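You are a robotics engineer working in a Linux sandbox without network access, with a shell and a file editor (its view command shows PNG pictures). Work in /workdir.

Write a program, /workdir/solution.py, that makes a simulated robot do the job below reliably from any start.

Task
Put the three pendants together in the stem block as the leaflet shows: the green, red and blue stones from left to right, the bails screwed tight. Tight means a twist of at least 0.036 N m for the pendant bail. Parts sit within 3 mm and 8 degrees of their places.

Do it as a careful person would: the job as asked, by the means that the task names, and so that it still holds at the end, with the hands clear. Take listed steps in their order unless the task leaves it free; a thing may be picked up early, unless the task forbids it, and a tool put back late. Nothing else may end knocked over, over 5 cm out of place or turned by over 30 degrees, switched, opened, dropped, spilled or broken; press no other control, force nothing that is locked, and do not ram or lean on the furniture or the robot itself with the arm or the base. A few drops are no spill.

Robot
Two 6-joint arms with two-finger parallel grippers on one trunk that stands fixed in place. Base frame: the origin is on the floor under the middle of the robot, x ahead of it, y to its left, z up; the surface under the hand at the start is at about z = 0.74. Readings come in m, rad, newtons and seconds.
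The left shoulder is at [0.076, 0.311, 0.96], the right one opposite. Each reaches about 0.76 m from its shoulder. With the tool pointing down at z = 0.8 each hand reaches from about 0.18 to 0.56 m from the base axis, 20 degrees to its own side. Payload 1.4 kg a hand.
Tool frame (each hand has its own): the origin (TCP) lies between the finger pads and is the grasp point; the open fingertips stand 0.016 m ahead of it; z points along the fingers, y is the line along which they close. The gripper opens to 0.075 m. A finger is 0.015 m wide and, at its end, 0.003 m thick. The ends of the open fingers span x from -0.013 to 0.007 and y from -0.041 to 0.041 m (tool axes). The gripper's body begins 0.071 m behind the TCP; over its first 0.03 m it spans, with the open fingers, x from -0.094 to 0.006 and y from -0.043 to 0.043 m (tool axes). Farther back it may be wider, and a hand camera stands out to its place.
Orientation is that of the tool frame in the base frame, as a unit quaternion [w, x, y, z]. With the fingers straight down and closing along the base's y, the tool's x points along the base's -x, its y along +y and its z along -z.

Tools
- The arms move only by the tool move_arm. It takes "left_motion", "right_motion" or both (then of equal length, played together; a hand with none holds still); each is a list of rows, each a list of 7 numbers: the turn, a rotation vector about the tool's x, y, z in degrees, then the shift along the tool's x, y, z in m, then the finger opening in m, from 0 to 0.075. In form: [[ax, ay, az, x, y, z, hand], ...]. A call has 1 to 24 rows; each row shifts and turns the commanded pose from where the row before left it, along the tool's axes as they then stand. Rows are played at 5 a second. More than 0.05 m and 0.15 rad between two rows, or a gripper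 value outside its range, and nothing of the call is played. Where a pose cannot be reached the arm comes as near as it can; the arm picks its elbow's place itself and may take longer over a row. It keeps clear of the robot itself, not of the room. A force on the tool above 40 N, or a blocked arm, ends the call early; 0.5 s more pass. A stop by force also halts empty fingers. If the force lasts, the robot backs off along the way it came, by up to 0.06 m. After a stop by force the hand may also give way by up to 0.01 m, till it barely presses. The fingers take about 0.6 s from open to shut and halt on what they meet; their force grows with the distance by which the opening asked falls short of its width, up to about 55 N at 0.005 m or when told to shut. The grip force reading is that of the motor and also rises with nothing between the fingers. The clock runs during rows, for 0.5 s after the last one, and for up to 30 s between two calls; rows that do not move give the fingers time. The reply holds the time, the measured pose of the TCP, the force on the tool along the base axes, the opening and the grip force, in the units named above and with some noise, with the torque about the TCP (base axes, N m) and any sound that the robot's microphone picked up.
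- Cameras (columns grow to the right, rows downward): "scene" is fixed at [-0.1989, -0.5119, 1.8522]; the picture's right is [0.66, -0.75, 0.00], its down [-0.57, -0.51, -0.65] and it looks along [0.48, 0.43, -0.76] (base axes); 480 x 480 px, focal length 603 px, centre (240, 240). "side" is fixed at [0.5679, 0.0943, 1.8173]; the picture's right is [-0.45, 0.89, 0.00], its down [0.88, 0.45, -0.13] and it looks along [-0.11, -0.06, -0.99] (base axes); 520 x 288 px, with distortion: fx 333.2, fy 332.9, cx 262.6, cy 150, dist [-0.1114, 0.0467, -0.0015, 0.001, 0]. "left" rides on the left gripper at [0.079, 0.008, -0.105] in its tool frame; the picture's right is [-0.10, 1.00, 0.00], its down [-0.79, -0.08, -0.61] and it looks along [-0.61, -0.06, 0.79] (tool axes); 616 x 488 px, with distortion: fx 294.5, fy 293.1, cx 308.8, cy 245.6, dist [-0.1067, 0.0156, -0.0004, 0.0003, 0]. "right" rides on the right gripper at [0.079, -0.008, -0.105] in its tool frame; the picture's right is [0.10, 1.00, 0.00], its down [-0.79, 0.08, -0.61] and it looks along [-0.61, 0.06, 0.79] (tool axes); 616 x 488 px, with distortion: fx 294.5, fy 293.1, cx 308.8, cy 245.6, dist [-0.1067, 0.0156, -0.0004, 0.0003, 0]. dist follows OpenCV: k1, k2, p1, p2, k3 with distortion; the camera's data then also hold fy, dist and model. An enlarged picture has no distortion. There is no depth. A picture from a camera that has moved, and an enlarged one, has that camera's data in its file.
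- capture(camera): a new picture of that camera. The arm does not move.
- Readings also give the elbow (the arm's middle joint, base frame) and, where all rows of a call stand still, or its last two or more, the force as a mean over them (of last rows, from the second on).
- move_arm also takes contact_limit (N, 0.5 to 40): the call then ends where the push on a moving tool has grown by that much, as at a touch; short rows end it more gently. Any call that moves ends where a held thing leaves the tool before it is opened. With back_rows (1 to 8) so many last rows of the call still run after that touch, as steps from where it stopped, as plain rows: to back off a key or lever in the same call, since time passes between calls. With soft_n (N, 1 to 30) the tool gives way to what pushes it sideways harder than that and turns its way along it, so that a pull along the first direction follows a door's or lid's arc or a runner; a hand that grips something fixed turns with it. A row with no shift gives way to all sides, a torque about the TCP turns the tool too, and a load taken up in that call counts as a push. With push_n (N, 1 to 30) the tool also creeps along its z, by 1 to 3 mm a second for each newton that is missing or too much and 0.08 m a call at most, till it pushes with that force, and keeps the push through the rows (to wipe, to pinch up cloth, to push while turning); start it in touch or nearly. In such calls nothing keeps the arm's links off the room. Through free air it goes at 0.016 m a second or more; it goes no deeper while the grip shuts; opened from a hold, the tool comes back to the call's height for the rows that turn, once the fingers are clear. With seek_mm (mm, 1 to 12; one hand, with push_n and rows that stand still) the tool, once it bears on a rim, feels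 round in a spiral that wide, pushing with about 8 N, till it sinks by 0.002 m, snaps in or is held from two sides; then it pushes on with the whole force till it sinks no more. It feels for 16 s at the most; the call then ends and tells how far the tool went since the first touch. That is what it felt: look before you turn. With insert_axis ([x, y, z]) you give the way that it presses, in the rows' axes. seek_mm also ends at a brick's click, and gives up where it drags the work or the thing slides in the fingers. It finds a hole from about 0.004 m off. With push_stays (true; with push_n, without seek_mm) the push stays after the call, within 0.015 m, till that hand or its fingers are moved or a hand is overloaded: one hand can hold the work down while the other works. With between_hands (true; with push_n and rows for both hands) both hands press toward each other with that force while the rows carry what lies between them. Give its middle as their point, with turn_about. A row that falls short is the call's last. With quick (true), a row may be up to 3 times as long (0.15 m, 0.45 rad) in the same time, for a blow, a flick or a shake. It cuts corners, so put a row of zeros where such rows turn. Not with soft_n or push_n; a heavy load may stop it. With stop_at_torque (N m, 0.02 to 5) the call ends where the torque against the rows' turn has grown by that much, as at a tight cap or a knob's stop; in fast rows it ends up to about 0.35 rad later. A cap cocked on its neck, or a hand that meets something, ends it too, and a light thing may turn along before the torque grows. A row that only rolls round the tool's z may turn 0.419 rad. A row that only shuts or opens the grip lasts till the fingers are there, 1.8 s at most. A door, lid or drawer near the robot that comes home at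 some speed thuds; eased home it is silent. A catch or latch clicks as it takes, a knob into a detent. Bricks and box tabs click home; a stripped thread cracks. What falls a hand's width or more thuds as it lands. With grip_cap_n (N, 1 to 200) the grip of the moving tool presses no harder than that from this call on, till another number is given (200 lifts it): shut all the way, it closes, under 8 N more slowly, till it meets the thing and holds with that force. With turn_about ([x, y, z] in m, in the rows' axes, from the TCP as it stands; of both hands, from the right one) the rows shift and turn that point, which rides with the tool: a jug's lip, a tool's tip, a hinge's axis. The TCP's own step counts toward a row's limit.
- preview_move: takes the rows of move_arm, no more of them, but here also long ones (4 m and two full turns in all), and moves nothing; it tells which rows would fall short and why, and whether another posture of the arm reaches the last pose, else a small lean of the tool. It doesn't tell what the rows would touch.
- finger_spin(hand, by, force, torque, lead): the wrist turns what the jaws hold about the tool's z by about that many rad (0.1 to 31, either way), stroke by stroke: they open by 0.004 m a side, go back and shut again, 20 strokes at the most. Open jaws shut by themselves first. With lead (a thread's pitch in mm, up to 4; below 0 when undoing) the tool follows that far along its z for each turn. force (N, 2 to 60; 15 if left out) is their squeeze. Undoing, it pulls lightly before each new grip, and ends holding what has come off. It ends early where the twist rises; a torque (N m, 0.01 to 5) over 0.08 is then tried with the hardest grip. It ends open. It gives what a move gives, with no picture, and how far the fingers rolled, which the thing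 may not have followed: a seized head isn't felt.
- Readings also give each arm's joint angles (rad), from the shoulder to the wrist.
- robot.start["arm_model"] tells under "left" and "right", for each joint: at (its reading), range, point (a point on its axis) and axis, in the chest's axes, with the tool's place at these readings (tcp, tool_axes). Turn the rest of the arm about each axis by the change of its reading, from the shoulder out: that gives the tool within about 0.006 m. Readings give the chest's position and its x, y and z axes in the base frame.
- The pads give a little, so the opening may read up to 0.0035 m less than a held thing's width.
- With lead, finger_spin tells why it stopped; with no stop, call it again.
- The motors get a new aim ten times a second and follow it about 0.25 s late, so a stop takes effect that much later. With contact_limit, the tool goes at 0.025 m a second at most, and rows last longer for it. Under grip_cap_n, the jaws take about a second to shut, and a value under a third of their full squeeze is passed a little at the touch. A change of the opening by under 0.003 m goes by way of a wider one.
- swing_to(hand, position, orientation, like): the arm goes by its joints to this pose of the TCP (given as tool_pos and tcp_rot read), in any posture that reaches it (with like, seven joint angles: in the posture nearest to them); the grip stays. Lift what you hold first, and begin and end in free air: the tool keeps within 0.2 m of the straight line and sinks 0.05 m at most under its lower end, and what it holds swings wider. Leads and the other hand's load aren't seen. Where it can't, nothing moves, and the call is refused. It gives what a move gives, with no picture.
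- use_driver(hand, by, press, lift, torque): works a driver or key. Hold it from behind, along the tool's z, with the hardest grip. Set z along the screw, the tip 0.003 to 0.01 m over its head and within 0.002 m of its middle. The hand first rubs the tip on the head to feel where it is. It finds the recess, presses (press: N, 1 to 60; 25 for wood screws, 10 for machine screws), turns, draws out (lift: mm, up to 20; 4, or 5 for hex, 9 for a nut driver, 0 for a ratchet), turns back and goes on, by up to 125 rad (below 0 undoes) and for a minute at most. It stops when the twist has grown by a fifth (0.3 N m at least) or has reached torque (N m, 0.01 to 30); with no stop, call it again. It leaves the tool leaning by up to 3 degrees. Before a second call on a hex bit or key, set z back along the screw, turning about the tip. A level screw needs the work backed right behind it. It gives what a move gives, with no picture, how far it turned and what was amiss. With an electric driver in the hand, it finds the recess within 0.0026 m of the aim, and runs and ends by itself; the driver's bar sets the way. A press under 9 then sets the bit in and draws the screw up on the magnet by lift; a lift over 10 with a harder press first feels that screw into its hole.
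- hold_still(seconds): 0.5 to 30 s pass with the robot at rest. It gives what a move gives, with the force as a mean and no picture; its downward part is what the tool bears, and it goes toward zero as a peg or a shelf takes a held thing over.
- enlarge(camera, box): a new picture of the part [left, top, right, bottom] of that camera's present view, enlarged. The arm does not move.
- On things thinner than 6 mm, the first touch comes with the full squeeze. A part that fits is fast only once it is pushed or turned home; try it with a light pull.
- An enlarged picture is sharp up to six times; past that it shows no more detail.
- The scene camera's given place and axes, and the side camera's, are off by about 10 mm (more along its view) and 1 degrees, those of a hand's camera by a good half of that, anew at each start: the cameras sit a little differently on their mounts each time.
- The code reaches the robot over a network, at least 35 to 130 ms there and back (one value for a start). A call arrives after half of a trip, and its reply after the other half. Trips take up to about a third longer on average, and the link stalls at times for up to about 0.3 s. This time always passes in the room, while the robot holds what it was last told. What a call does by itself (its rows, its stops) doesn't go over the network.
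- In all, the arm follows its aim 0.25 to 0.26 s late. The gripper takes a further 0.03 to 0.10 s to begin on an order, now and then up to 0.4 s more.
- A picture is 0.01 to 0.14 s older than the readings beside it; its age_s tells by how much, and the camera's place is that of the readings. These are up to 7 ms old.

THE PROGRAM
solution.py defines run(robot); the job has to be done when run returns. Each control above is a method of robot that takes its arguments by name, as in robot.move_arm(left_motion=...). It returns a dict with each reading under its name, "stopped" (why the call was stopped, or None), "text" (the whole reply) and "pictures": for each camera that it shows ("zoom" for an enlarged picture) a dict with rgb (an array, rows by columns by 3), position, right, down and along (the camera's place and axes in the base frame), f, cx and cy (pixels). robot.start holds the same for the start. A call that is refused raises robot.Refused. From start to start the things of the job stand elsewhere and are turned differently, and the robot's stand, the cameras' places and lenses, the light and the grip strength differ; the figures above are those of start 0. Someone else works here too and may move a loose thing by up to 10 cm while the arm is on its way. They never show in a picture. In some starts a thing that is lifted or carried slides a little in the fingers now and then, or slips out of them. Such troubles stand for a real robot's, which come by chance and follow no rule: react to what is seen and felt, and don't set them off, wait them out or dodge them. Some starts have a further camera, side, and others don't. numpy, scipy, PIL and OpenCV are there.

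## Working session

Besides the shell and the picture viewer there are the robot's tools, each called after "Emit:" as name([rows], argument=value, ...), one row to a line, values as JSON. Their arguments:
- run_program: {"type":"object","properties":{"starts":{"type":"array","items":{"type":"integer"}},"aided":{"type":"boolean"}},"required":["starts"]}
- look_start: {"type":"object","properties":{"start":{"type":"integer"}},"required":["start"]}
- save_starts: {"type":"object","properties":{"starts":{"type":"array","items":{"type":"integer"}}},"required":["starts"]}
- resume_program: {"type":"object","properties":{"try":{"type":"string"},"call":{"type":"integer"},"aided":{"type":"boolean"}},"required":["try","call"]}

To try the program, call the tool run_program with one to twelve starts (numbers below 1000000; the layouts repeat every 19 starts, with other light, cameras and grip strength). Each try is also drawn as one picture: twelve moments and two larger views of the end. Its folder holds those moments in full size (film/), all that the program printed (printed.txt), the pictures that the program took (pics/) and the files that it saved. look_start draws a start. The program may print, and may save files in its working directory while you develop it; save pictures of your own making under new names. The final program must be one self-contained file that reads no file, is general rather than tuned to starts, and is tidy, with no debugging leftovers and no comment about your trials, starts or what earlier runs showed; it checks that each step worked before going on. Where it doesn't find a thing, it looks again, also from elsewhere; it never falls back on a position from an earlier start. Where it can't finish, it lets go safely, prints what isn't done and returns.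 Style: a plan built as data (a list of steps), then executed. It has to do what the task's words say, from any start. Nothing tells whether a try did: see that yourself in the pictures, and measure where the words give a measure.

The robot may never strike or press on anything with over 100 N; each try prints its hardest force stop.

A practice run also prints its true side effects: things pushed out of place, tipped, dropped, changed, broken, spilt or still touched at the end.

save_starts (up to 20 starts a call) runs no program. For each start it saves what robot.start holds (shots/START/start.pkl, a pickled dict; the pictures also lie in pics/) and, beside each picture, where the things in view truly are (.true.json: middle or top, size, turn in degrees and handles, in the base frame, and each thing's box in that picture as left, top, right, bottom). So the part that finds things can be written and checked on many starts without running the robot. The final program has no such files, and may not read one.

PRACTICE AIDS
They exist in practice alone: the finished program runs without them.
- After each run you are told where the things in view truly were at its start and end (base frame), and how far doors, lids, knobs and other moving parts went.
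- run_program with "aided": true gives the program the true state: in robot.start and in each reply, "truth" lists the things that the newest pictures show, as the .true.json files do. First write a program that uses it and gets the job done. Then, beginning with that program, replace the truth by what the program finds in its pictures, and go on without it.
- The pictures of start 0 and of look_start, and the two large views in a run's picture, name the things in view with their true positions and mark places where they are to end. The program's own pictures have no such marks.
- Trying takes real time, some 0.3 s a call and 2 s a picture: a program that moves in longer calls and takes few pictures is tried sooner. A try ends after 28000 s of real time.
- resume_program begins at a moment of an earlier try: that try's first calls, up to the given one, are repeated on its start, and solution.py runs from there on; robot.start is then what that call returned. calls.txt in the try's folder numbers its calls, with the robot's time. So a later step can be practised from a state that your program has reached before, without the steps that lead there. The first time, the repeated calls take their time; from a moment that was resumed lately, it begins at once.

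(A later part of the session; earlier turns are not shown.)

Emit:
run_program(starts=[222,223,224,225,226,227,228,229,230,231,232,233], aided=true)

```text
start 222: the program ran to its end; ended at 1272 s after 744 calls; force stops 0; side effects: none; picture: runs/031_start222/film.png
truly, at the start (base frame, m): stem block middle [0.352, 0.121, 0.75], turned -47.0 degrees; pendant stem middle [0.606, 0.459, 0.774], turned -91.0 degrees; pierced dome middle [0.541, 0.461, 0.765], turned -91.0 degrees; green stone bead middle [0.414, 0.316, 0.746], turned -35.0 degrees; pierced dome middle [0.584, -0.127, 0.767], turned -98.0 degrees; pendant stem middle [0.604, 0.389, 0.774], turned -91.0 degrees; pierced dome middle [0.539, 0.391, 0.765], turned -91.0 degrees; red stone bead middle [0.607, 0.038, 0.746], turned -177.0 degrees; pierced dome middle [0.574, -0.196, 0.767], turned -98.0 degrees; pendant stem middle [0.603, 0.319, 0.774], turned -91.0 degrees; pierced dome middle [0.538, 0.321, 0.765], turned -91.0 degrees; blue stone bead middle [0.638, 0.409, 0.755], turned 27.0 degrees; pierced dome middle [0.564, -0.265, 0.767], turned -98.0 degrees; pendant bail middle [0.502, 0.012, 0.752], turned 117.0 degrees; pendant bail middle [0.453, -0.021, 0.752], turned -4.0 degrees; pendant bail middle [0.523, -0.218, 0.761], turned 69.0 degrees
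truly, at the end (base frame, m): stem block middle [0.301, 0.018, 0.75], turned -83.0 degrees; pendant stem middle [0.293, 0.088, 0.774], turned -173.0 degrees; pierced dome middle [0.294, 0.088, 0.779], turned 82.0 degrees; green stone bead middle [0.293, 0.087, 0.783], turned -72.0 degrees; pierced dome middle [0.294, 0.088, 0.788], turned 82.0 degrees; pendant stem middle [0.302, 0.018, 0.774], turned -173.0 degrees; pierced dome middle [0.303, 0.017, 0.779], turned 67.0 degrees; red stone bead middle [0.303, 0.018, 0.783], turned 147.0 degrees; pierced dome middle [0.303, 0.017, 0.788], turned -99.0 degrees; pendant stem middle [0.311, -0.052, 0.774], turned -172.0 degrees; pierced dome middle [0.311, -0.052, 0.779], turned 44.0 degrees; blue stone bead middle [0.311, -0.052, 0.783], turned 43.0 degrees; pierced dome middle [0.383, -0.112, 0.744], turned -166.0 degrees; pendant bail middle [0.302, 0.018, 0.808], turned 171.0 degrees; pendant bail middle [0.293, 0.088, 0.808], turned 108.0 degrees; pendant bail middle [0.311, -0.052, 0.808], turned -147.0 degrees
 585 TROUBLE the right arm stopped: stopped in row 8 (right hand): the held thing left the tool; the commanded

start 223: the program ran to its end; ended at 1134 s after 690 calls; force stops 0; side effects: none; picture: runs/031_start223/film.png
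truly, at the start (base frame, m): stem block middle [0.402, -0.037, 0.75], turned 142.0 degrees; pendant stem middle [0.591, 0.3, 0.774], turned -97.0 degrees; pierced dome middle [0.527, 0.308, 0.765], turned -97.0 degrees; green stone bead middle [0.385, 0.074, 0.746], turned -7.0 degrees; pierced dome middle [0.585, -0.228, 0.767], turned -94.0 degrees; pendant stem middle [0.583, 0.231, 0.774], turned -97.0 degrees; pierced dome middle [0.519, 0.238, 0.765], turned -97.0 degrees; red stone bead middle [0.535, 0.035, 0.746], turned 105.0 degrees; pierced dome middle [0.58, -0.298, 0.767], turned -94.0 degrees; pendant stem middle [0.575, 0.161, 0.774], turned -97.0 degrees; pierced dome middle [0.51, 0.169, 0.765], turned -97.0 degrees; blue stone bead middle [0.447, 0.084, 0.746], turned 93.0 degrees; pierced dome middle [0.575, -0.368, 0.767], turned -94.0 degrees; pendant bail middle [0.397, -0.189, 0.752], turned 63.0 degrees; pendant bail middle [0.524, -0.277, 0.761], turned -74.0 degrees; pendant bail middle [0.46, -0.393, 0.761], turned 166.0 degrees
truly, at the end (base frame, m): stem block middle [0.286, -0.022, 0.75], turned -92.0 degrees; pendant stem middle [0.289, 0.048, 0.774], turned 178.0 degrees; pierced dome middle [0.289, 0.047, 0.779], turned 118.0 degrees; green stone bead middle [0.289, 0.048, 0.783], turned -69.0 degrees; pierced dome middle [0.289, 0.047, 0.788], turned 118.0 degrees; pendant stem middle [0.287, -0.022, 0.774], turned 178.0 degrees; pierced dome middle [0.286, -0.022, 0.779], turned 179.0 degrees; red stone bead middle [0.287, -0.021, 0.783], turned 27.0 degrees; pierced dome middle [0.287, -0.022, 0.788], turned -122.0 degrees; pendant stem middle [0.284, -0.092, 0.774], turned 178.0 degrees; pierced dome middle [0.284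, -0.091, 0.779], turned -153.0 degrees; blue stone bead middle [0.284, -0.092, 0.783], turned 66.0 degrees; pierced dome middle [0.283, -0.092, 0.788], turned -169.0 degrees; pendant bail middle [0.284, -0.092, 0.808], turned -131.0 degrees; dome board middle [0.54, -0.296, 0.756], turned -94.0 degrees; polishing cloth middle [0.536, 0.547, 0.757], its own corners [[0.471, 0.606, 0.752], [0.448, 0.533, 0.75], [0.599, 0.527, 0.741], [0.587, 0.643, 0.741]], 25% lying open

start 224: the program ran to its end; ended at 994 s after 609 calls; force stops 0; side effects: none; picture: runs/031_start224/film.png
truly, at the start (base frame, m): stem block middle [0.509, -0.041, 0.75], turned 167.0 degrees; pendant stem middle [0.615, 0.266, 0.774], turned -92.0 degrees; pierced dome middle [0.55, 0.269, 0.765], turned -92.0 degrees; green stone bead middle [0.522, 0.381, 0.746], turned -16.0 degrees; pierced dome middle [0.579, -0.235, 0.767], turned -89.0 degrees; pendant stem middle [0.612, 0.196, 0.774], turned -92.0 degrees; pierced dome middle [0.547, 0.199, 0.765], turned -92.0 degrees; red stone bead middle [0.501, 0.227, 0.755], turned -76.0 degrees; pierced dome middle [0.58, -0.305, 0.767], turned -89.0 degrees; pendant stem middle [0.61, 0.127, 0.774], turned -92.0 degrees; pierced dome middle [0.545, 0.129, 0.765], turned -92.0 degrees; blue stone bead middle [0.446, 0.052, 0.746], turned -168.0 degrees; pierced dome middle [0.581, -0.375, 0.767], turned -89.0 degrees; pendant bail middle [0.525, -0.12, 0.752], turned -43.0 degrees; pendant bail middle [0.415, -0.239, 0.752], turned 88.0 degrees; pendant bail middle [0.367, -0.272, 0.752], turned 162.0 degrees
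truly, at the end (base frame, m): stem block middle [0.303, -0.022, 0.75], turned -98.0 degrees; green stone bead middle [0.314, 0.047, 0.783], turned 65.0 degrees; pierced dome middle [0.314, 0.047, 0.788], turned -69.0 degrees; pendant stem middle [0.304, -0.023, 0.774], turned 172.0 degrees; pierced dome middle [0.304, -0.022, 0.779], turned -172.0 degrees; red stone bead middle [0.304, -0.023, 0.783], turned 50.0 degrees; pierced dome middle [0.304, -0.023, 0.788], turned -114.0 degrees; pendant stem middle [0.293, -0.091, 0.774], turned 172.0 degrees; pierced dome middle [0.293, -0.091, 0.779], turned 81.0 degrees; blue stone bead middle [0.293, -0.091, 0.783], turned -37.0 degrees; pierced dome middle [0.293, -0.092, 0.788], turned -144.0 degrees; pendant bail middle [0.314, 0.047, 0.808], turned -42.0 degrees; pendant bail middle [0.304, -0.023, 0.808], turned 142.0 degrees; pendant bail middle [0.293, -0.091, 0.808], turned -151.0 degrees; dome board middle [0.54, -0.306, 0.756], turned -89.0 degrees; polishing cloth middle [0.536, 0.546, 0.757], its own corners [[0.471, 0.606, 0.752], [0.449, 0.533, 0.75], [0.599, 0.526, 0.741], [0.587, 0.643, 0.741]], 25% lying open

start 225: the program ran to its end; ended at 1034 s after 655 calls; force stops 0; side effects: none; picture: runs/031_start225/film.png
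truly, at the start (base frame, m): stem block middle [0.551, -0.028, 0.75], turned 37.0 degrees; pendant stem middle [0.601, 0.316, 0.774], turned -99.0 degrees; pierced dome middle [0.537, 0.327, 0.765], turned -99.0 degrees; green stone bead middle [0.379, 0.253, 0.746], turned -154.0 degrees; pierced dome middle [0.59, -0.25, 0.767], turned -94.0 degrees; pendant stem middle [0.589, 0.247, 0.774], turned -99.0 degrees; pierced dome middle [0.525, 0.257, 0.765], turned -99.0 degrees; red stone bead middle [0.389, 0.06, 0.746], turned 2.0 degrees; pierced dome middle [0.586, -0.32, 0.767], turned -94.0 degrees; pendant stem middle [0.578, 0.178, 0.774], turned -99.0 degrees; pierced dome middle [0.514, 0.188, 0.765], turned -99.0 degrees; pierced dome middle [0.581, -0.39, 0.767], turned -94.0 degrees; pendant bail middle [0.385, -0.235, 0.752], turned 123.0 degrees; pendant bail middle [0.514, -0.391, 0.761], turned 0.0 degrees; pendant bail middle [0.465, -0.459, 0.752], turned -60.0 degrees; polishing cloth middle [0.536, 0.547, 0.757], its own corners [[0.471, 0.606, 0.752], [0.448, 0.533, 0.75], [0.599, 0.527, 0.741], [0.587, 0.643, 0.741]], 25% lying open
truly, at the end (base frame, m): stem block middle [0.32, -0.015, 0.75], turned -90.0 degrees; pendant stem middle [0.32, 0.055, 0.774], turned -89.0 degrees; pierced dome middle [0.32, 0.054, 0.779], turned -60.0 degrees; green stone bead middle [0.32, 0.055, 0.783], turned 165.0 degrees; pierced dome middle [0.321, 0.055, 0.788], turned -15.0 degrees; pendant stem middle [0.32, -0.015, 0.774], turned 179.0 degrees; pierced dome middle [0.321, -0.015, 0.779], turned -122.0 degrees; red stone bead middle [0.321, -0.015, 0.783], turned -30.0 degrees; pierced dome middle [0.321, -0.015, 0.788], turned -108.0 degrees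; pendant stem middle [0.321, -0.085, 0.774], turned -180.0 degrees; pierced dome middle [0.321, -0.085, 0.779], turned -135.0 degrees; blue stone bead middle [0.321, -0.085, 0.783], turned -129.0 degrees; pierced dome middle [0.321, -0.085, 0.788], turned 89.0 degrees; pendant bail middle [0.32, 0.055, 0.808], turned 88.0 degrees; pendant bail middle [0.321, -0.085, 0.808], turned 89.0 degrees; pendant bail middle [0.32, -0.015, 0.808], turned -32.0 degrees

start 226: the program ran to its end; ended at 1281 s after 753 calls; force stops 0; side effects: none; picture: runs/031_start226/film.png
truly, at the start (base frame, m): stem block middle [0.483, -0.056, 0.75], turned 10.0 degrees; pendant stem middle [0.583, 0.354, 0.774], turned -90.0 degrees; pierced dome middle [0.518, 0.354, 0.765], turned -90.0 degrees; green stone bead middle [0.387, 0.392, 0.746], turned -65.0 degrees; pierced dome middle [0.567, -0.167, 0.767], turned -89.0 degrees; pendant stem middle [0.584, 0.284, 0.774], turned -90.0 degrees; pierced dome middle [0.519, 0.284, 0.765], turned -90.0 degrees; red stone bead middle [0.391, 0.041, 0.746], turned 136.0 degrees; pierced dome middle [0.569, -0.237, 0.767], turned -89.0 degrees; pendant stem middle [0.584, 0.214, 0.774], turned -90.0 degrees; pierced dome middle [0.519, 0.214, 0.765], turned -90.0 degrees; blue stone bead middle [0.541, 0.143, 0.746], turned 170.0 degrees; pierced dome middle [0.57, -0.307, 0.767], turned -89.0 degrees; pendant bail middle [0.383, -0.237, 0.752], turned 98.0 degrees; pendant bail middle [0.384, -0.271, 0.752], turned -157.0 degrees; pendant bail middle [0.543, -0.371, 0.752], turned -172.0 degrees
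truly, at the end (base frame, m): stem block middle [0.317, -0.004, 0.75], turned -88.0 degrees; pendant stem middle [0.315, 0.066, 0.774], turned -87.0 degrees; pierced dome middle [0.315, 0.067, 0.779], turned 123.0 degrees; green stone bead middle [0.314, 0.067, 0.783], turned -123.0 degrees; pierced dome middle [0.315, 0.066, 0.788], turned -88.0 degrees; pendant stem middle [0.317, -0.005, 0.774], turned -178.0 degrees; pierced dome middle [0.317, -0.005, 0.779], turned 61.0 degrees; red stone bead middle [0.318, -0.004, 0.783], turned 114.0 degrees; pierced dome middle [0.318, -0.005, 0.788], turned -105.0 degrees; pendant stem middle [0.32, -0.074, 0.774], turned -177.0 degrees; pierced dome middle [0.32, -0.073, 0.779], turned 34.0 degrees; blue stone bead middle [0.32, -0.074, 0.783], turned 160.0 degrees; pierced dome middle [0.32, -0.074, 0.788], turned -132.0 degrees; pendant bail middle [0.315, 0.066, 0.808], turned -133.0 degrees; pendant bail middle [0.317, -0.005, 0.808], turned -62.0 degrees; pendant bail middle [0.32, -0.074, 0.808], turned -10.0 degrees
 300 TROUBLE the left arm stopped: stopped in row 21 (left hand): the held thing left the tool; the commanded

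start 227: the program ran to its end; ended at 1276 s after 758 calls; force stops 0; side effects: none; picture: runs/031_start227/film.png
truly, at the start (base frame, m): stem block middle [0.481, 0.005, 0.75], turned -6.0 degrees; pendant stem middle [0.613, 0.317, 0.774], turned -93.0 degrees; pierced dome middle [0.548, 0.321, 0.765], turned -93.0 degrees; green stone bead middle [0.65, -0.006, 0.746], turned -152.0 degrees; pierced dome middle [0.557, -0.157, 0.767], turned -87.0 degrees; pendant stem middle [0.608, 0.247, 0.774], turned -93.0 degrees; pierced dome middle [0.544, 0.251, 0.765], turned -93.0 degrees; red stone bead middle [0.524, 0.391, 0.746], turned -173.0 degrees; pierced dome middle [0.56, -0.227, 0.767], turned -87.0 degrees; pendant stem middle [0.604, 0.177, 0.774], turned -93.0 degrees; pierced dome middle [0.539, 0.181, 0.765], turned -93.0 degrees; blue stone bead middle [0.682, 0.308, 0.746], turned 96.0 degrees; pierced dome middle [0.564, -0.297, 0.767], turned -87.0 degrees; pendant bail middle [0.432, -0.189, 0.761], turned 166.0 degrees; pendant bail middle [0.451, -0.284, 0.761], turned 158.0 degrees; pendant bail middle [0.427, -0.338, 0.761], turned -23.0 degrees
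truly, at the end (base frame, m): stem block middle [0.311, 0.013, 0.75], turned -87.0 degrees; pendant stem middle [0.308, 0.083, 0.774], turned -177.0 degrees; pierced dome middle [0.308, 0.083, 0.779], turned -30.0 degrees; pierced dome middle [0.309, 0.083, 0.788], turned 167.0 degrees; pendant stem middle [0.312, 0.013, 0.774], turned -177.0 degrees; pierced dome middle [0.312, 0.012, 0.779], turned -73.0 degrees; red stone bead middle [0.312, 0.013, 0.783], turned -171.0 degrees; pierced dome middle [0.312, 0.012, 0.788], turned 2.0 degrees; pendant stem middle [0.316, -0.057, 0.774], turned -177.0 degrees; pierced dome middle [0.316, -0.057, 0.779], turned -104.0 degrees; blue stone bead middle [0.316, -0.057, 0.783], turned -16.0 degrees; pierced dome middle [0.316, -0.058, 0.788], turned 59.0 degrees; pendant bail middle [0.308, 0.083, 0.808], turned 171.0 degrees; pendant bail middle [0.312, 0.013, 0.808], turned 96.0 degrees; pendant bail middle [0.316, -0.057, 0.808], turned 5.0 degrees; dome board middle [0.52, -0.229, 0.756], turned -87.0 degrees
 110 TROUBLE the block is not where it was

start 228: the program ran to its end; ended at 1444 s after 828 calls; force stops 0; side effects: none; picture: runs/031_start228/film.png
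truly, at the start (base frame, m): stem block middle [0.436, 0.025, 0.75], turned 36.0 degrees; pendant stem middle [0.584, 0.328, 0.774], turned -82.0 degrees; pierced dome middle [0.519, 0.319, 0.765], turned -82.0 degrees; green stone bead middle [0.45, 0.3, 0.755], turned 54.0 degrees; pierced dome middle [0.577, -0.156, 0.767], turned -92.0 degrees; pendant stem middle [0.593, 0.259, 0.774], turned -82.0 degrees; pierced dome middle [0.529, 0.25, 0.765], turned -82.0 degrees; red stone bead middle [0.436, 0.221, 0.755], turned 158.0 degrees; pierced dome middle [0.575, -0.226, 0.767], turned -92.0 degrees; pendant stem middle [0.603, 0.19, 0.774], turned -82.0 degrees; pierced dome middle [0.539, 0.181, 0.765], turned -82.0 degrees; blue stone bead middle [0.577, 0.213, 0.755], turned 0.0 degrees; pierced dome middle [0.572, -0.296, 0.767], turned -92.0 degrees; pendant bail middle [0.473, -0.241, 0.761], turned 63.0 degrees; pendant bail middle [0.409, -0.268, 0.746], turned 90.0 degrees; pendant bail middle [0.472, -0.389, 0.752], turned 55.0 degrees
truly, at the end (base frame, m): stem block middle [0.314, 0.006, 0.75], turned -85.0 degrees; pendant stem middle [0.309, 0.077, 0.774], turned 95.0 degrees; pierced dome middle [0.309, 0.076, 0.779], turned 140.0 degrees; green stone bead middle [0.309, 0.077, 0.783], turned -38.0 degrees; pierced dome middle [0.308, 0.077, 0.788], turned -25.0 degrees; pendant stem middle [0.315, 0.006, 0.774], turned -175.0 degrees; pierced dome middle [0.316, 0.006, 0.779], turned 95.0 degrees; red stone bead middle [0.315, 0.006, 0.783], turned 36.0 degrees; pierced dome middle [0.316, 0.006, 0.788], turned 125.0 degrees; pendant stem middle [0.322, -0.063, 0.774], turned 5.0 degrees; pierced dome middle [0.322, -0.063, 0.779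], turned -145.0 degrees; blue stone bead middle [0.322, -0.063, 0.783], turned 44.0 degrees; pierced dome middle [0.321, -0.064, 0.788], turned -160.0 degrees; pendant bail middle [0.315, 0.006, 0.808], turned 7.0 degrees; pendant bail middle [0.309, 0.077, 0.808], turned -173.0 degrees; pendant bail middle [0.322, -0.063, 0.808], turned -176.0 degrees
 111 TROUBLE the block is not where it was

start 229: the program ran to its end; ended at 982 s after 619 calls; force stops 0; side effects: none; picture: runs/031_start229/film.png
truly, at the start (base frame, m): stem block middle [0.535, 0.009, 0.75], turned -118.0 degrees; pendant stem middle [0.595, 0.34, 0.774], turned -90.0 degrees; pierced dome middle [0.53, 0.34, 0.765], turned -90.0 degrees; green stone bead middle [0.591, 0.152, 0.746], turned 122.0 degrees; pierced dome middle [0.554, -0.198, 0.767], turned -98.0 degrees; pendant stem middle [0.595, 0.27, 0.774], turned -90.0 degrees; pierced dome middle [0.53, 0.27, 0.765], turned -90.0 degrees; red stone bead middle [0.481, 0.4, 0.746], turned 105.0 degrees; pierced dome middle [0.544, -0.267, 0.767], turned -98.0 degrees; pendant stem middle [0.595, 0.2, 0.774], turned -90.0 degrees; pierced dome middle [0.53, 0.2, 0.765], turned -90.0 degrees; blue stone bead middle [0.555, 0.388, 0.746], turned -13.0 degrees; pierced dome middle [0.534, -0.336, 0.767], turned -98.0 degrees; pendant bail middle [0.506, -0.204, 0.761], turned 8.0 degrees; pendant bail middle [0.452, -0.214, 0.761], turned 30.0 degrees; pendant bail middle [0.499, -0.287, 0.761], turned -120.0 degrees
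truly, at the end (base frame, m): stem block middle [0.313, 0.007, 0.75], turned -96.0 degrees; pendant stem middle [0.321, 0.076, 0.774], turned -96.0 degrees; pierced dome middle [0.321, 0.076, 0.779], turned 129.0 degrees; green stone bead middle [0.321, 0.076, 0.783], turned 160.0 degrees; pierced dome middle [0.321, 0.076, 0.788], turned -81.0 degrees; pendant stem middle [0.313, 0.007, 0.774], turned -96.0 degrees; pierced dome middle [0.314, 0.007, 0.779], turned 84.0 degrees; red stone bead middle [0.313, 0.007, 0.783], turned 11.0 degrees; pierced dome middle [0.314, 0.007, 0.788], turned -97.0 degrees; pendant stem middle [0.306, -0.063, 0.774], turned 175.0 degrees; pierced dome middle [0.307, -0.063, 0.779], turned -156.0 degrees; blue stone bead middle [0.307, -0.063, 0.783], turned -154.0 degrees; pierced dome middle [0.307, -0.063, 0.788], turned -156.0 degrees; pendant bail middle [0.321, 0.076, 0.808], turned -127.0 degrees; pendant bail middle [0.313, 0.007, 0.808], turned 68.0 degrees; pendant bail middle [0.306, -0.063, 0.808], turned -157.0 degrees

start 230: the program ran to its end; ended at 1275 s after 746 calls; force stops 0; side effects: none; picture: runs/031_start230/film.png
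truly, at the start (base frame, m): stem block middle [0.493, 0.011, 0.75], turned -84.0 degrees; pendant stem middle [0.595, 0.34, 0.774], turned -90.0 degrees; pierced dome middle [0.53, 0.34, 0.765], turned -90.0 degrees; green stone bead middle [0.619, 0.135, 0.746], turned 34.0 degrees; pierced dome middle [0.563, -0.178, 0.767], turned -88.0 degrees; pendant stem middle [0.595, 0.27, 0.774], turned -90.0 degrees; pierced dome middle [0.53, 0.27, 0.765], turned -90.0 degrees; red stone bead middle [0.429, 0.094, 0.746], turned 46.0 degrees; pierced dome middle [0.565, -0.248, 0.767], turned -88.0 degrees; pendant stem middle [0.595, 0.2, 0.774], turned -90.0 degrees; pierced dome middle [0.53, 0.2, 0.765], turned -90.0 degrees; blue stone bead middle [0.416, 0.228, 0.746], turned -115.0 degrees; pierced dome middle [0.567, -0.318, 0.767], turned -88.0 degrees; pendant bail middle [0.444, -0.119, 0.746], turned 0.0 degrees; pendant bail middle [0.373, -0.208, 0.752], turned 165.0 degrees; pendant bail middle [0.377, -0.28, 0.752], turned 37.0 degrees
truly, at the end (base frame, m): stem block middle [0.315, -0.021, 0.75], turned -92.0 degrees; pendant stem middle [0.317, 0.049, 0.774], turned -92.0 degrees; pierced dome middle [0.317, 0.048, 0.779], turned -63.0 degrees; pierced dome middle [0.318, 0.048, 0.788], turned 133.0 degrees; pendant stem middle [0.315, -0.021, 0.774], turned 178.0 degrees; pierced dome middle [0.316, -0.021, 0.779], turned -108.0 degrees; red stone bead middle [0.316, -0.021, 0.783], turned 24.0 degrees; pierced dome middle [0.316, -0.021, 0.788], turned -167.0 degrees; pendant stem middle [0.313, -0.091, 0.774], turned 178.0 degrees; pierced dome middle [0.313, -0.091, 0.779], turned -123.0 degrees; blue stone bead middle [0.313, -0.091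, 0.783], turned 92.0 degrees; pierced dome middle [0.313, -0.091, 0.788], turned 57.0 degrees; pendant bail middle [0.317, 0.049, 0.808], turned 12.0 degrees; pendant bail middle [0.313, -0.091, 0.808], turned 70.0 degrees; dome board middle [0.525, -0.249, 0.756], turned -88.0 degrees; stone board middle [0.529, 0.276, 0.752], turned -91.0 degrees

start 231: the program ran to its end; ended at 1200 s after 718 calls; force stops 0; side effects: none; picture: runs/031_start231/film.png
truly, at the start (base frame, m): stem block middle [0.541, 0.055, 0.75], turned 23.0 degrees; pendant stem middle [0.609, 0.447, 0.774], turned -96.0 degrees; pierced dome middle [0.544, 0.453, 0.765], turned -96.0 degrees; pierced dome middle [0.59, -0.083, 0.767], turned -94.0 degrees; pendant stem middle [0.602, 0.377, 0.774], turned -96.0 degrees; pierced dome middle [0.537, 0.384, 0.765], turned -96.0 degrees; red stone bead middle [0.459, 0.167, 0.746], turned 110.0 degrees; pierced dome middle [0.585, -0.152, 0.767], turned -94.0 degrees; pendant stem middle [0.595, 0.308, 0.774], turned -96.0 degrees; pierced dome middle [0.53, 0.314, 0.765], turned -96.0 degrees; blue stone bead middle [0.428, 0.393, 0.746], turned -165.0 degrees; pierced dome middle [0.58, -0.222, 0.767], turned -94.0 degrees; pendant bail middle [0.369, -0.081, 0.752], turned 131.0 degrees; pendant bail middle [0.405, -0.213, 0.752], turned 161.0 degrees; pendant bail middle [0.42, -0.29, 0.752], turned -157.0 degrees; stone board middle [0.537, 0.384, 0.752], turned -96.0 degrees
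truly, at the end (base frame, m): stem block middle [0.299, 0.017, 0.75], turned -93.0 degrees; pendant stem middle [0.304, 0.087, 0.774], turned -4.0 degrees; pierced dome middle [0.304, 0.088, 0.779], turned 85.0 degrees; green stone bead middle [0.304, 0.088, 0.783], turned 85.0 degrees; pierced dome middle [0.304, 0.087, 0.788], turned 84.0 degrees; pendant stem middle [0.299, 0.017, 0.774], turned -93.0 degrees; pierced dome middle [0.3, 0.017, 0.779], turned 72.0 degrees; red stone bead middle [0.299, 0.018, 0.783], turned -29.0 degrees; pierced dome middle [0.3, 0.017, 0.788], turned -108.0 degrees; pendant stem middle [0.296, -0.053, 0.774], turned 176.0 degrees; pierced dome middle [0.295, -0.053, 0.779], turned 175.0 degrees; blue stone bead middle [0.295, -0.053, 0.783], turned 65.0 degrees; pierced dome middle [0.296, -0.053, 0.788], turned 160.0 degrees; pendant bail middle [0.304, 0.087, 0.808], turned 16.0 degrees; pendant bail middle [0.299, 0.017, 0.808], turned -105.0 degrees; pendant bail middle [0.296, -0.053, 0.808], turned -94.0 degrees
 112 TROUBLE the block is not where it was

start 232: the program ran to its end; ended at 1270 s after 747 calls; force stops 0; side effects: none; picture: runs/031_start232/film.png
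truly, at the start (base frame, m): stem block middle [0.506, -0.061, 0.75], turned -164.0 degrees; pendant stem middle [0.598, 0.346, 0.774], turned -104.0 degrees; pierced dome middle [0.535, 0.361, 0.765], turned -104.0 degrees; green stone bead middle [0.47, 0.075, 0.746], turned 57.0 degrees; pierced dome middle [0.571, -0.205, 0.767], turned -90.0 degrees; pendant stem middle [0.581, 0.278, 0.774], turned -104.0 degrees; pierced dome middle [0.518, 0.294, 0.765], turned -104.0 degrees; red stone bead middle [0.69, 0.307, 0.746], turned 120.0 degrees; pierced dome middle [0.571, -0.275, 0.767], turned -90.0 degrees; pendant stem middle [0.564, 0.21, 0.774], turned -104.0 degrees; pierced dome middle [0.501, 0.226, 0.765], turned -104.0 degrees; blue stone bead middle [0.578, 0.121, 0.746], turned 126.0 degrees; pierced dome middle [0.571, -0.345, 0.767], turned -90.0 degrees; pendant bail middle [0.411, -0.253, 0.746], turned 95.0 degrees; pendant bail middle [0.393, -0.249, 0.752], turned -62.0 degrees; pendant bail middle [0.399, -0.364, 0.752], turned 66.0 degrees
truly, at the end (base frame, m): stem block middle [0.304, -0.013, 0.75], turned -97.0 degrees; pendant stem middle [0.313, 0.056, 0.774], turned -7.0 degrees; pierced dome middle [0.313, 0.055, 0.779], turned -68.0 degrees; green stone bead middle [0.313, 0.056, 0.783], turned 126.0 degrees; pierced dome middle [0.313, 0.055, 0.788], turned 157.0 degrees; pendant stem middle [0.304, -0.013, 0.774], turned -97.0 degrees; pierced dome middle [0.304, -0.012, 0.779], turned -118.0 degrees; red stone bead middle [0.304, -0.013, 0.783], turned 22.0 degrees; pierced dome middle [0.305, -0.013, 0.788], turned 22.0 degrees; pendant stem middle [0.295, -0.083, 0.774], turned 173.0 degrees; pierced dome middle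 [0.295, -0.083, 0.779], turned -157.0 degrees; blue stone bead middle [0.295, -0.083, 0.783], turned -54.0 degrees; pierced dome middle [0.295, -0.083, 0.788], turned 67.0 degrees; pendant bail middle [0.304, -0.013, 0.808], turned 130.0 degrees; pendant bail middle [0.313, 0.056, 0.808], turned 80.0 degrees; pendant bail middle [0.295, -0.083, 0.808], turned 115.0 degrees
 598 TROUBLE the middle bail is not where it was

start 233: the program ran to its end; ended at 1397 s after 835 calls; force stops 0; side effects: none; picture: runs/031_start233/film.png
truly, at the start (base frame, m): stem block middle [0.539, 0.128, 0.75], turned 37.0 degrees; pendant stem middle [0.595, 0.44, 0.774], turned -90.0 degrees; pierced dome middle [0.53, 0.44, 0.765], turned -90.0 degrees; green stone bead middle [0.38, 0.134, 0.746], turned -34.0 degrees; pierced dome middle [0.573, -0.08, 0.767], turned -89.0 degrees; pendant stem middle [0.595, 0.37, 0.774], turned -90.0 degrees; pierced dome middle [0.53, 0.37, 0.765], turned -90.0 degrees; red stone bead middle [0.587, 0.263, 0.755], turned 172.0 degrees; pierced dome middle [0.575, -0.15, 0.767], turned -89.0 degrees; pendant stem middle [0.595, 0.3, 0.774], turned -90.0 degrees; pierced dome middle [0.53, 0.3, 0.765], turned -90.0 degrees; blue stone bead middle [0.482, 0.491, 0.746], turned -14.0 degrees; pierced dome middle [0.576, -0.219, 0.767], turned -89.0 degrees; pendant bail middle [0.498, -0.054, 0.761], turned -83.0 degrees; pendant bail middle [0.416, -0.208, 0.746], turned -10.0 degrees; pendant bail middle [0.471, -0.289, 0.752], turned 143.0 degrees
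truly, at the end (base frame, m): stem block middle [0.307, 0.021, 0.75], turned -87.0 degrees; pendant stem middle [0.303, 0.091, 0.774], turned -87.0 degrees; pierced dome middle [0.303, 0.092, 0.779], turned -41.0 degrees; green stone bead middle [0.303, 0.092, 0.783], turned -42.0 degrees; pierced dome middle [0.303, 0.091, 0.788], turned 94.0 degrees; pendant stem middle [0.308, 0.022, 0.774], turned -176.0 degrees; pierced dome middle [0.308, 0.022, 0.779], turned -71.0 degrees; pierced dome middle [0.307, 0.021, 0.788], turned -102.0 degrees; pendant stem middle [0.312, -0.048, 0.774], turned -177.0 degrees; pierced dome middle [0.311, -0.048, 0.779], turned -133.0 degrees; blue stone bead middle [0.311, -0.048, 0.783], turned 157.0 degrees; pierced dome middle [0.312, -0.048, 0.788], turned -118.0 degrees; pendant bail middle [0.303, 0.091, 0.808], turned 154.0 degrees; pendant bail middle [0.308, 0.022, 0.808], turned 122.0 degrees; pendant bail middle [0.312, -0.048, 0.808], turned 138.0 degrees; dome board middle [0.535, -0.152, 0.756], turned -89.0 degrees
 164 TROUBLE the left arm stopped: stopped in row 1 (left hand): the arm was blocked; the commanded pose is no
```

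```bash
cd /workdir; grep -c DROP runs/031*/log.txt | tr '\n' ' '; tail -22 runs/031_start222/solution.py; W=170 tools/lg 031_start222 572 588 'fit |stroke'; W=170 tools/lg 031_start222 630 645 'board|block';  W=170 tools/lg 031_start226 292 302 'fit |stroke'; W=170 tools/lg 031_start226 345 385 'fit |stroke|glide'; W=170 tools/lg 031_start233 158 166 'fit |stroke'
```

```text
runs/031_start222/log.txt:0 runs/031_start223/log.txt:0 runs/031_start224/log.txt:0 runs/031_start225/log.txt:0 runs/031_start226/log.txt:0 runs/031_start227/log.txt:0 runs/031_start228/log.txt:0 runs/031_start229/log.txt:0 runs/031_start230/log.txt:0 runs/031_start231/log.txt:0 runs/031_start232/log.txt:0 runs/031_start233/log.txt:0 
# drop test
_ga = Recorder.__getattr__; DROP = dict(done=set(), job=None, rng=None)
def ga(s, n):
    call = _ga(s, n)
    def c(**k):
        job = DROP["job"]
        if n == "move_arm" and job and job.held and job.held[1].kind is DROP["kind"] and job.held[1].name not in DROP["done"] and "fit" not in HOOK:
            key = job.held[0].side + "_motion"; rows = k[key]
            if len(rows) > 4 and (sys._getframe(3).f_code.co_name == "travel" or sys._getframe(4).f_code.co_name == "lift" and DROP["rng"].random() < .25):
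                DROP["done"].add(job.held[1].name); i = DROP["rng"].integers(3, len(rows))
                k[key] = rows[:i] + [[0] * 6 + [job.held[1].kind.width + .006]] * 2 + [[0] * 7] * 3
                log("DROP", job.held[1].name); r = call(**k); r["stopped"] = REPLIES[-1][2]["stopped"] = "dropped"; return r
        return call(**k)
    return c
Recorder.__getattr__ = ga
def _pick(s, part):
    if DROP["job"] is None:
        h = int(abs(sum(s.robot.start["left_tool_pos"]) + sum(s.robot.start["right_force"])) * 1e4)
        DROP.update(job=s, rng=np.random.default_rng(h)); DROP["kind"] = [STEM, LOWER_DOME, LOWER_DOME, STONE, UPPER_DOME, UPPER_DOME][DROP["rng"].integers(6)]
    if DROP["done"] and part.kind is not DROP["kind"]: raise SystemExit
patch(Job, "pick", None, _pick)
 572 glide r miss [1.7 0.2 1.1] [0. -0.4 0.2] z 38.2 F [-4.7, 0.4, 2.3] Tz 0.0 w 54.3
 573 = right upper dome in right board [70.5 40.2 27.] axis [-0.1 0.] yaw -0.1
 578 = right upper dome in right board [70.5 40.2 27.1] axis [-0.1 0.1] yaw -0.2
 580 grip r (0, 15) -> 40.2 14.2
 580 = right upper dome before [-0.5 0. 11.3] axis [14.9 0.2] yaw 164.5
 581 glide r miss [0.4 -0.2 -0.5] [-0. -0. -0.] z 67.2 F [-0.4, 0.8, -1.9] Tz 0.0 w 40.2
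 582 = right upper dome in ('right', 'tool') [-0.9 0.2 11.1] axis [15.9 2.2] yaw 164.1
 583 glide r miss [-0.8 -0.9 -1.9] [0. 0.1 -0.1] z 100.4 F [-0.8, -0.4, -2.1] Tz 0.03 w 40.2
 585 !! move_arm stopped in row 8 (right hand): the held thing left the tool; the commanded pose is now the measured one t: 962.7 | right joints allow a turn about the to
 585 TROUBLE the right arm stopped: stopped in row 8 (right hand): the held thing left the tool; the commanded pose is now the measured one
 585 RECOVER
 586 grip r (0.0422,) -> 42.1 0.0
 631 travel r [302.8 -83.2 984.8] tilt 12 miss [0.2 0.2 -1.1] w 42.1
 632 STEP 14 fit the right upper dome t 1060.5
 633 travel r [306.1 -85.3 845.] tilt 18 miss [0.4 1.2 1.6] w 42.1
 636 travel r [282. -60.4 845.] tilt 18 miss [-0.4 0.2 -0.8] w 42.1
 637 fit right upper dome: sup 0.79 sur 0.3 d [-0.3 -0. -0.3] [0. 0.4 0.6] 
 637 fit right upper dome: sup 0.73 sur 0.9 d [-0.6 0. -0.4] [-0.5 -0.2 0.7] 
 637 = discover right upper dome True [0.3 -0.1 13.9] tilt 0.2 yaw -173
 637 identify right upper dome [312.3 -55.1 750.] True [307.4 -50.8 788.1] 0.2
 637 STEP 15 fit the left bail t 1074.4
 638 travel r [250. -420. 950.] tilt 0 miss [1.1 -2.2 -0.5] w 42.1
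 640 travel l [447. -21.2 797.6] tilt 20 miss [-1. -3.5 -1.9] w 25.4
 641 fit left bail: sup 0.88 sur 0.9 d [-0.1 0.1 -0.1] [-0. -0.2 -2.3] 
 641 = left bail in None [450.1 -19.4 752.] axis [-0. -0.] yaw -3.6
 642 glide l miss [-0.7 -2. -0.2] [-0.1 -0.1 -0.3] z 20.7 F [0.6, -0.8, 2.1] Tz 0.02 w 25.4
 643 fit left bail: sup 0.86 sur 1.5 d [-0.6 -0.3 0.1] [0. -0.3 -1.] 
 643 = left bail in None [450.1 -19.4 752.] axis [-0.1 -0.] yaw -4.0
 644 stroke l miss [-1.3 -1.1 0.] [0. -0. -0.2] q3 -0.31
 645 stroke l miss [-2. -0.9 -0.3] [0.1 0.1 -0.1] q3 -0.31
 294 = middle lower dome in left board [0.2 0.1 25.6] axis [0.1 0.1] yaw 0.0
 296 grip l (0, 15) -> 39.3 15.3
 296 = middle lower dome before [-2.5 -0. 15.2] axis [15.2 0.1] yaw 0.2
 297 glide l miss [-0.1 -0.6 -0.4] [-0. 0.3 -0.1] z 69.9 F [1.0, 0.4, -1.5] Tz 0.0 w 38.9
 298 = middle lower dome in ('left', 'tool') [-2.8 0.1 17.4] axis [16.5 0.3] yaw 0.1
 299 glide l miss [-0.2 1.1 -0.9] [-0. 0.1 0.1] z 99.4 F [2.3, 0.3, -2.2] Tz -0.01 w 38.9
 300 !! move_arm stopped in row 21 (left hand): the held thing left the tool; the commanded pose is now the measured one t: 465.4 | left joints allow a turn about the too
 300 TROUBLE the left arm stopped: stopped in row 21 (left hand): the held thing left the tool; the commanded pose is now the measured one
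 300 RECOVER
 301 grip l (0.0395,) -> 39.5 0.0
 346 travel r [369. -52.8 904.3] tilt 25 miss [-0.2 0.5 -0.8] w 75.0
 348 travel r [302.8 -83.2 984.8] tilt 12 miss [0.2 0.1 -0.1] w 75.0
 350 travel r [295.3 -2.6 845.] tilt 18 miss [-1.1 2.4 1.] w 75.0
 353 travel r [321.5 -25.3 845.] tilt 18 miss [0.4 0.5 0.5] w 75.0
 354 = discover middle lower dome False
 354 = discover middle lower dome False
 354 = discover middle lower dome False
 354 identify middle lower dome [325.1 5.3 750.] False
 355 travel r [445.7 -41.2 845.] tilt 18 miss [0.2 -0.3 1.7] w 75.0
 358 travel r [425.3 -13.2 845.] tilt 18 miss [-0.7 0.5 -0.7] w 75.0
 359 = discover middle lower dome False
 359 = discover middle lower dome True [458.6 -14.3 744.4] tilt 0.1 yaw -7
 359 identify middle lower dome [456.1 -12.2 750.] True [458.6 -14.3 744.4] 0.1
 361 travel r [456.6 -12.8 799.4] tilt 15 miss [0.6 1.1 0.2] w 54.0
 362 = middle lower dome in None [458.6 -14.4 744.4] axis [0. -0.1] yaw -10.9
 364 = middle lower dome in None [458.5 -14.5 744.4] axis [0.1 -0.1] yaw -10.3
 367 = middle lower dome in None [458.4 -14.5 744.5] axis [0.1 -0.1] yaw -9.9
 369 grip r (0, 15) -> 39.5 14.6
 369 = middle lower dome before [-3.2 -0. 14.9] axis [14.9 0.1] yaw -28.4
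 371 = middle lower dome in ('right', 'tool') [-2.9 0. 15.] axis [15.5 0.9] yaw -28.6
 374 travel r [315.2 -7. 853.9] tilt 16 miss [-1.3 1. -1.7] w 39.5
 375 = middle lower dome in ('right', 'tool') [-2.9 0. 15.] axis [15.5 0.6] yaw -28.5
 375 mouth off [2.1 -0.6 36.1] [-0.3 0.3 -0.3] true-believed [-0.3 -0.2 -0.7] tilt 180 stems [0, 0, 0]
 377 = middle lower dome in ('right', 'tool') [-2.9 0. 15.] axis [15.5 0.7] yaw -28.5
 377 mouth off [0.7 -0.3 12.1] [0.1 0.3 0.3] true-believed [1.1 -0.5 -0.8] tilt 180 stems [0, 0, 0]
 383 = middle lower dome in ('right', 'tool') [-2.9 0. 15.] axis [15.4 0.7] yaw -28.5
 383 mouth off [-0.2 -0.2 2.9] [-0. 0.2 -0.] true-believed [1. -0.7 -0.5] tilt 180 stems [0, 0, 0]
 384 sink 7.0 went [0.1 -0.2 -6.8] F [0.5, -1.2, 1.8]
 385 sink 11.6 went [0.4 -0.4 -11.] F [0.3, -0.2, 1.2]
 164 !! move_arm stopped in row 1 (left hand): the arm was blocked; the commanded pose is now the measured one t: 229.3 | left joints allow a turn about the tool's z of: 
 164 TROUBLE the left arm stopped: stopped in row 1 (left hand): the arm was blocked; the commanded pose is now the measured one
 164 RECOVER
 165 grip l (0.0671,) -> 67.3 0.1
 166 glide l miss [-1.7 2.3 -0.1] [0.8 0.1 0.] z 98.2 F [0.5, 0.4, -1.9] Tz -0.02 w 67.3
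```

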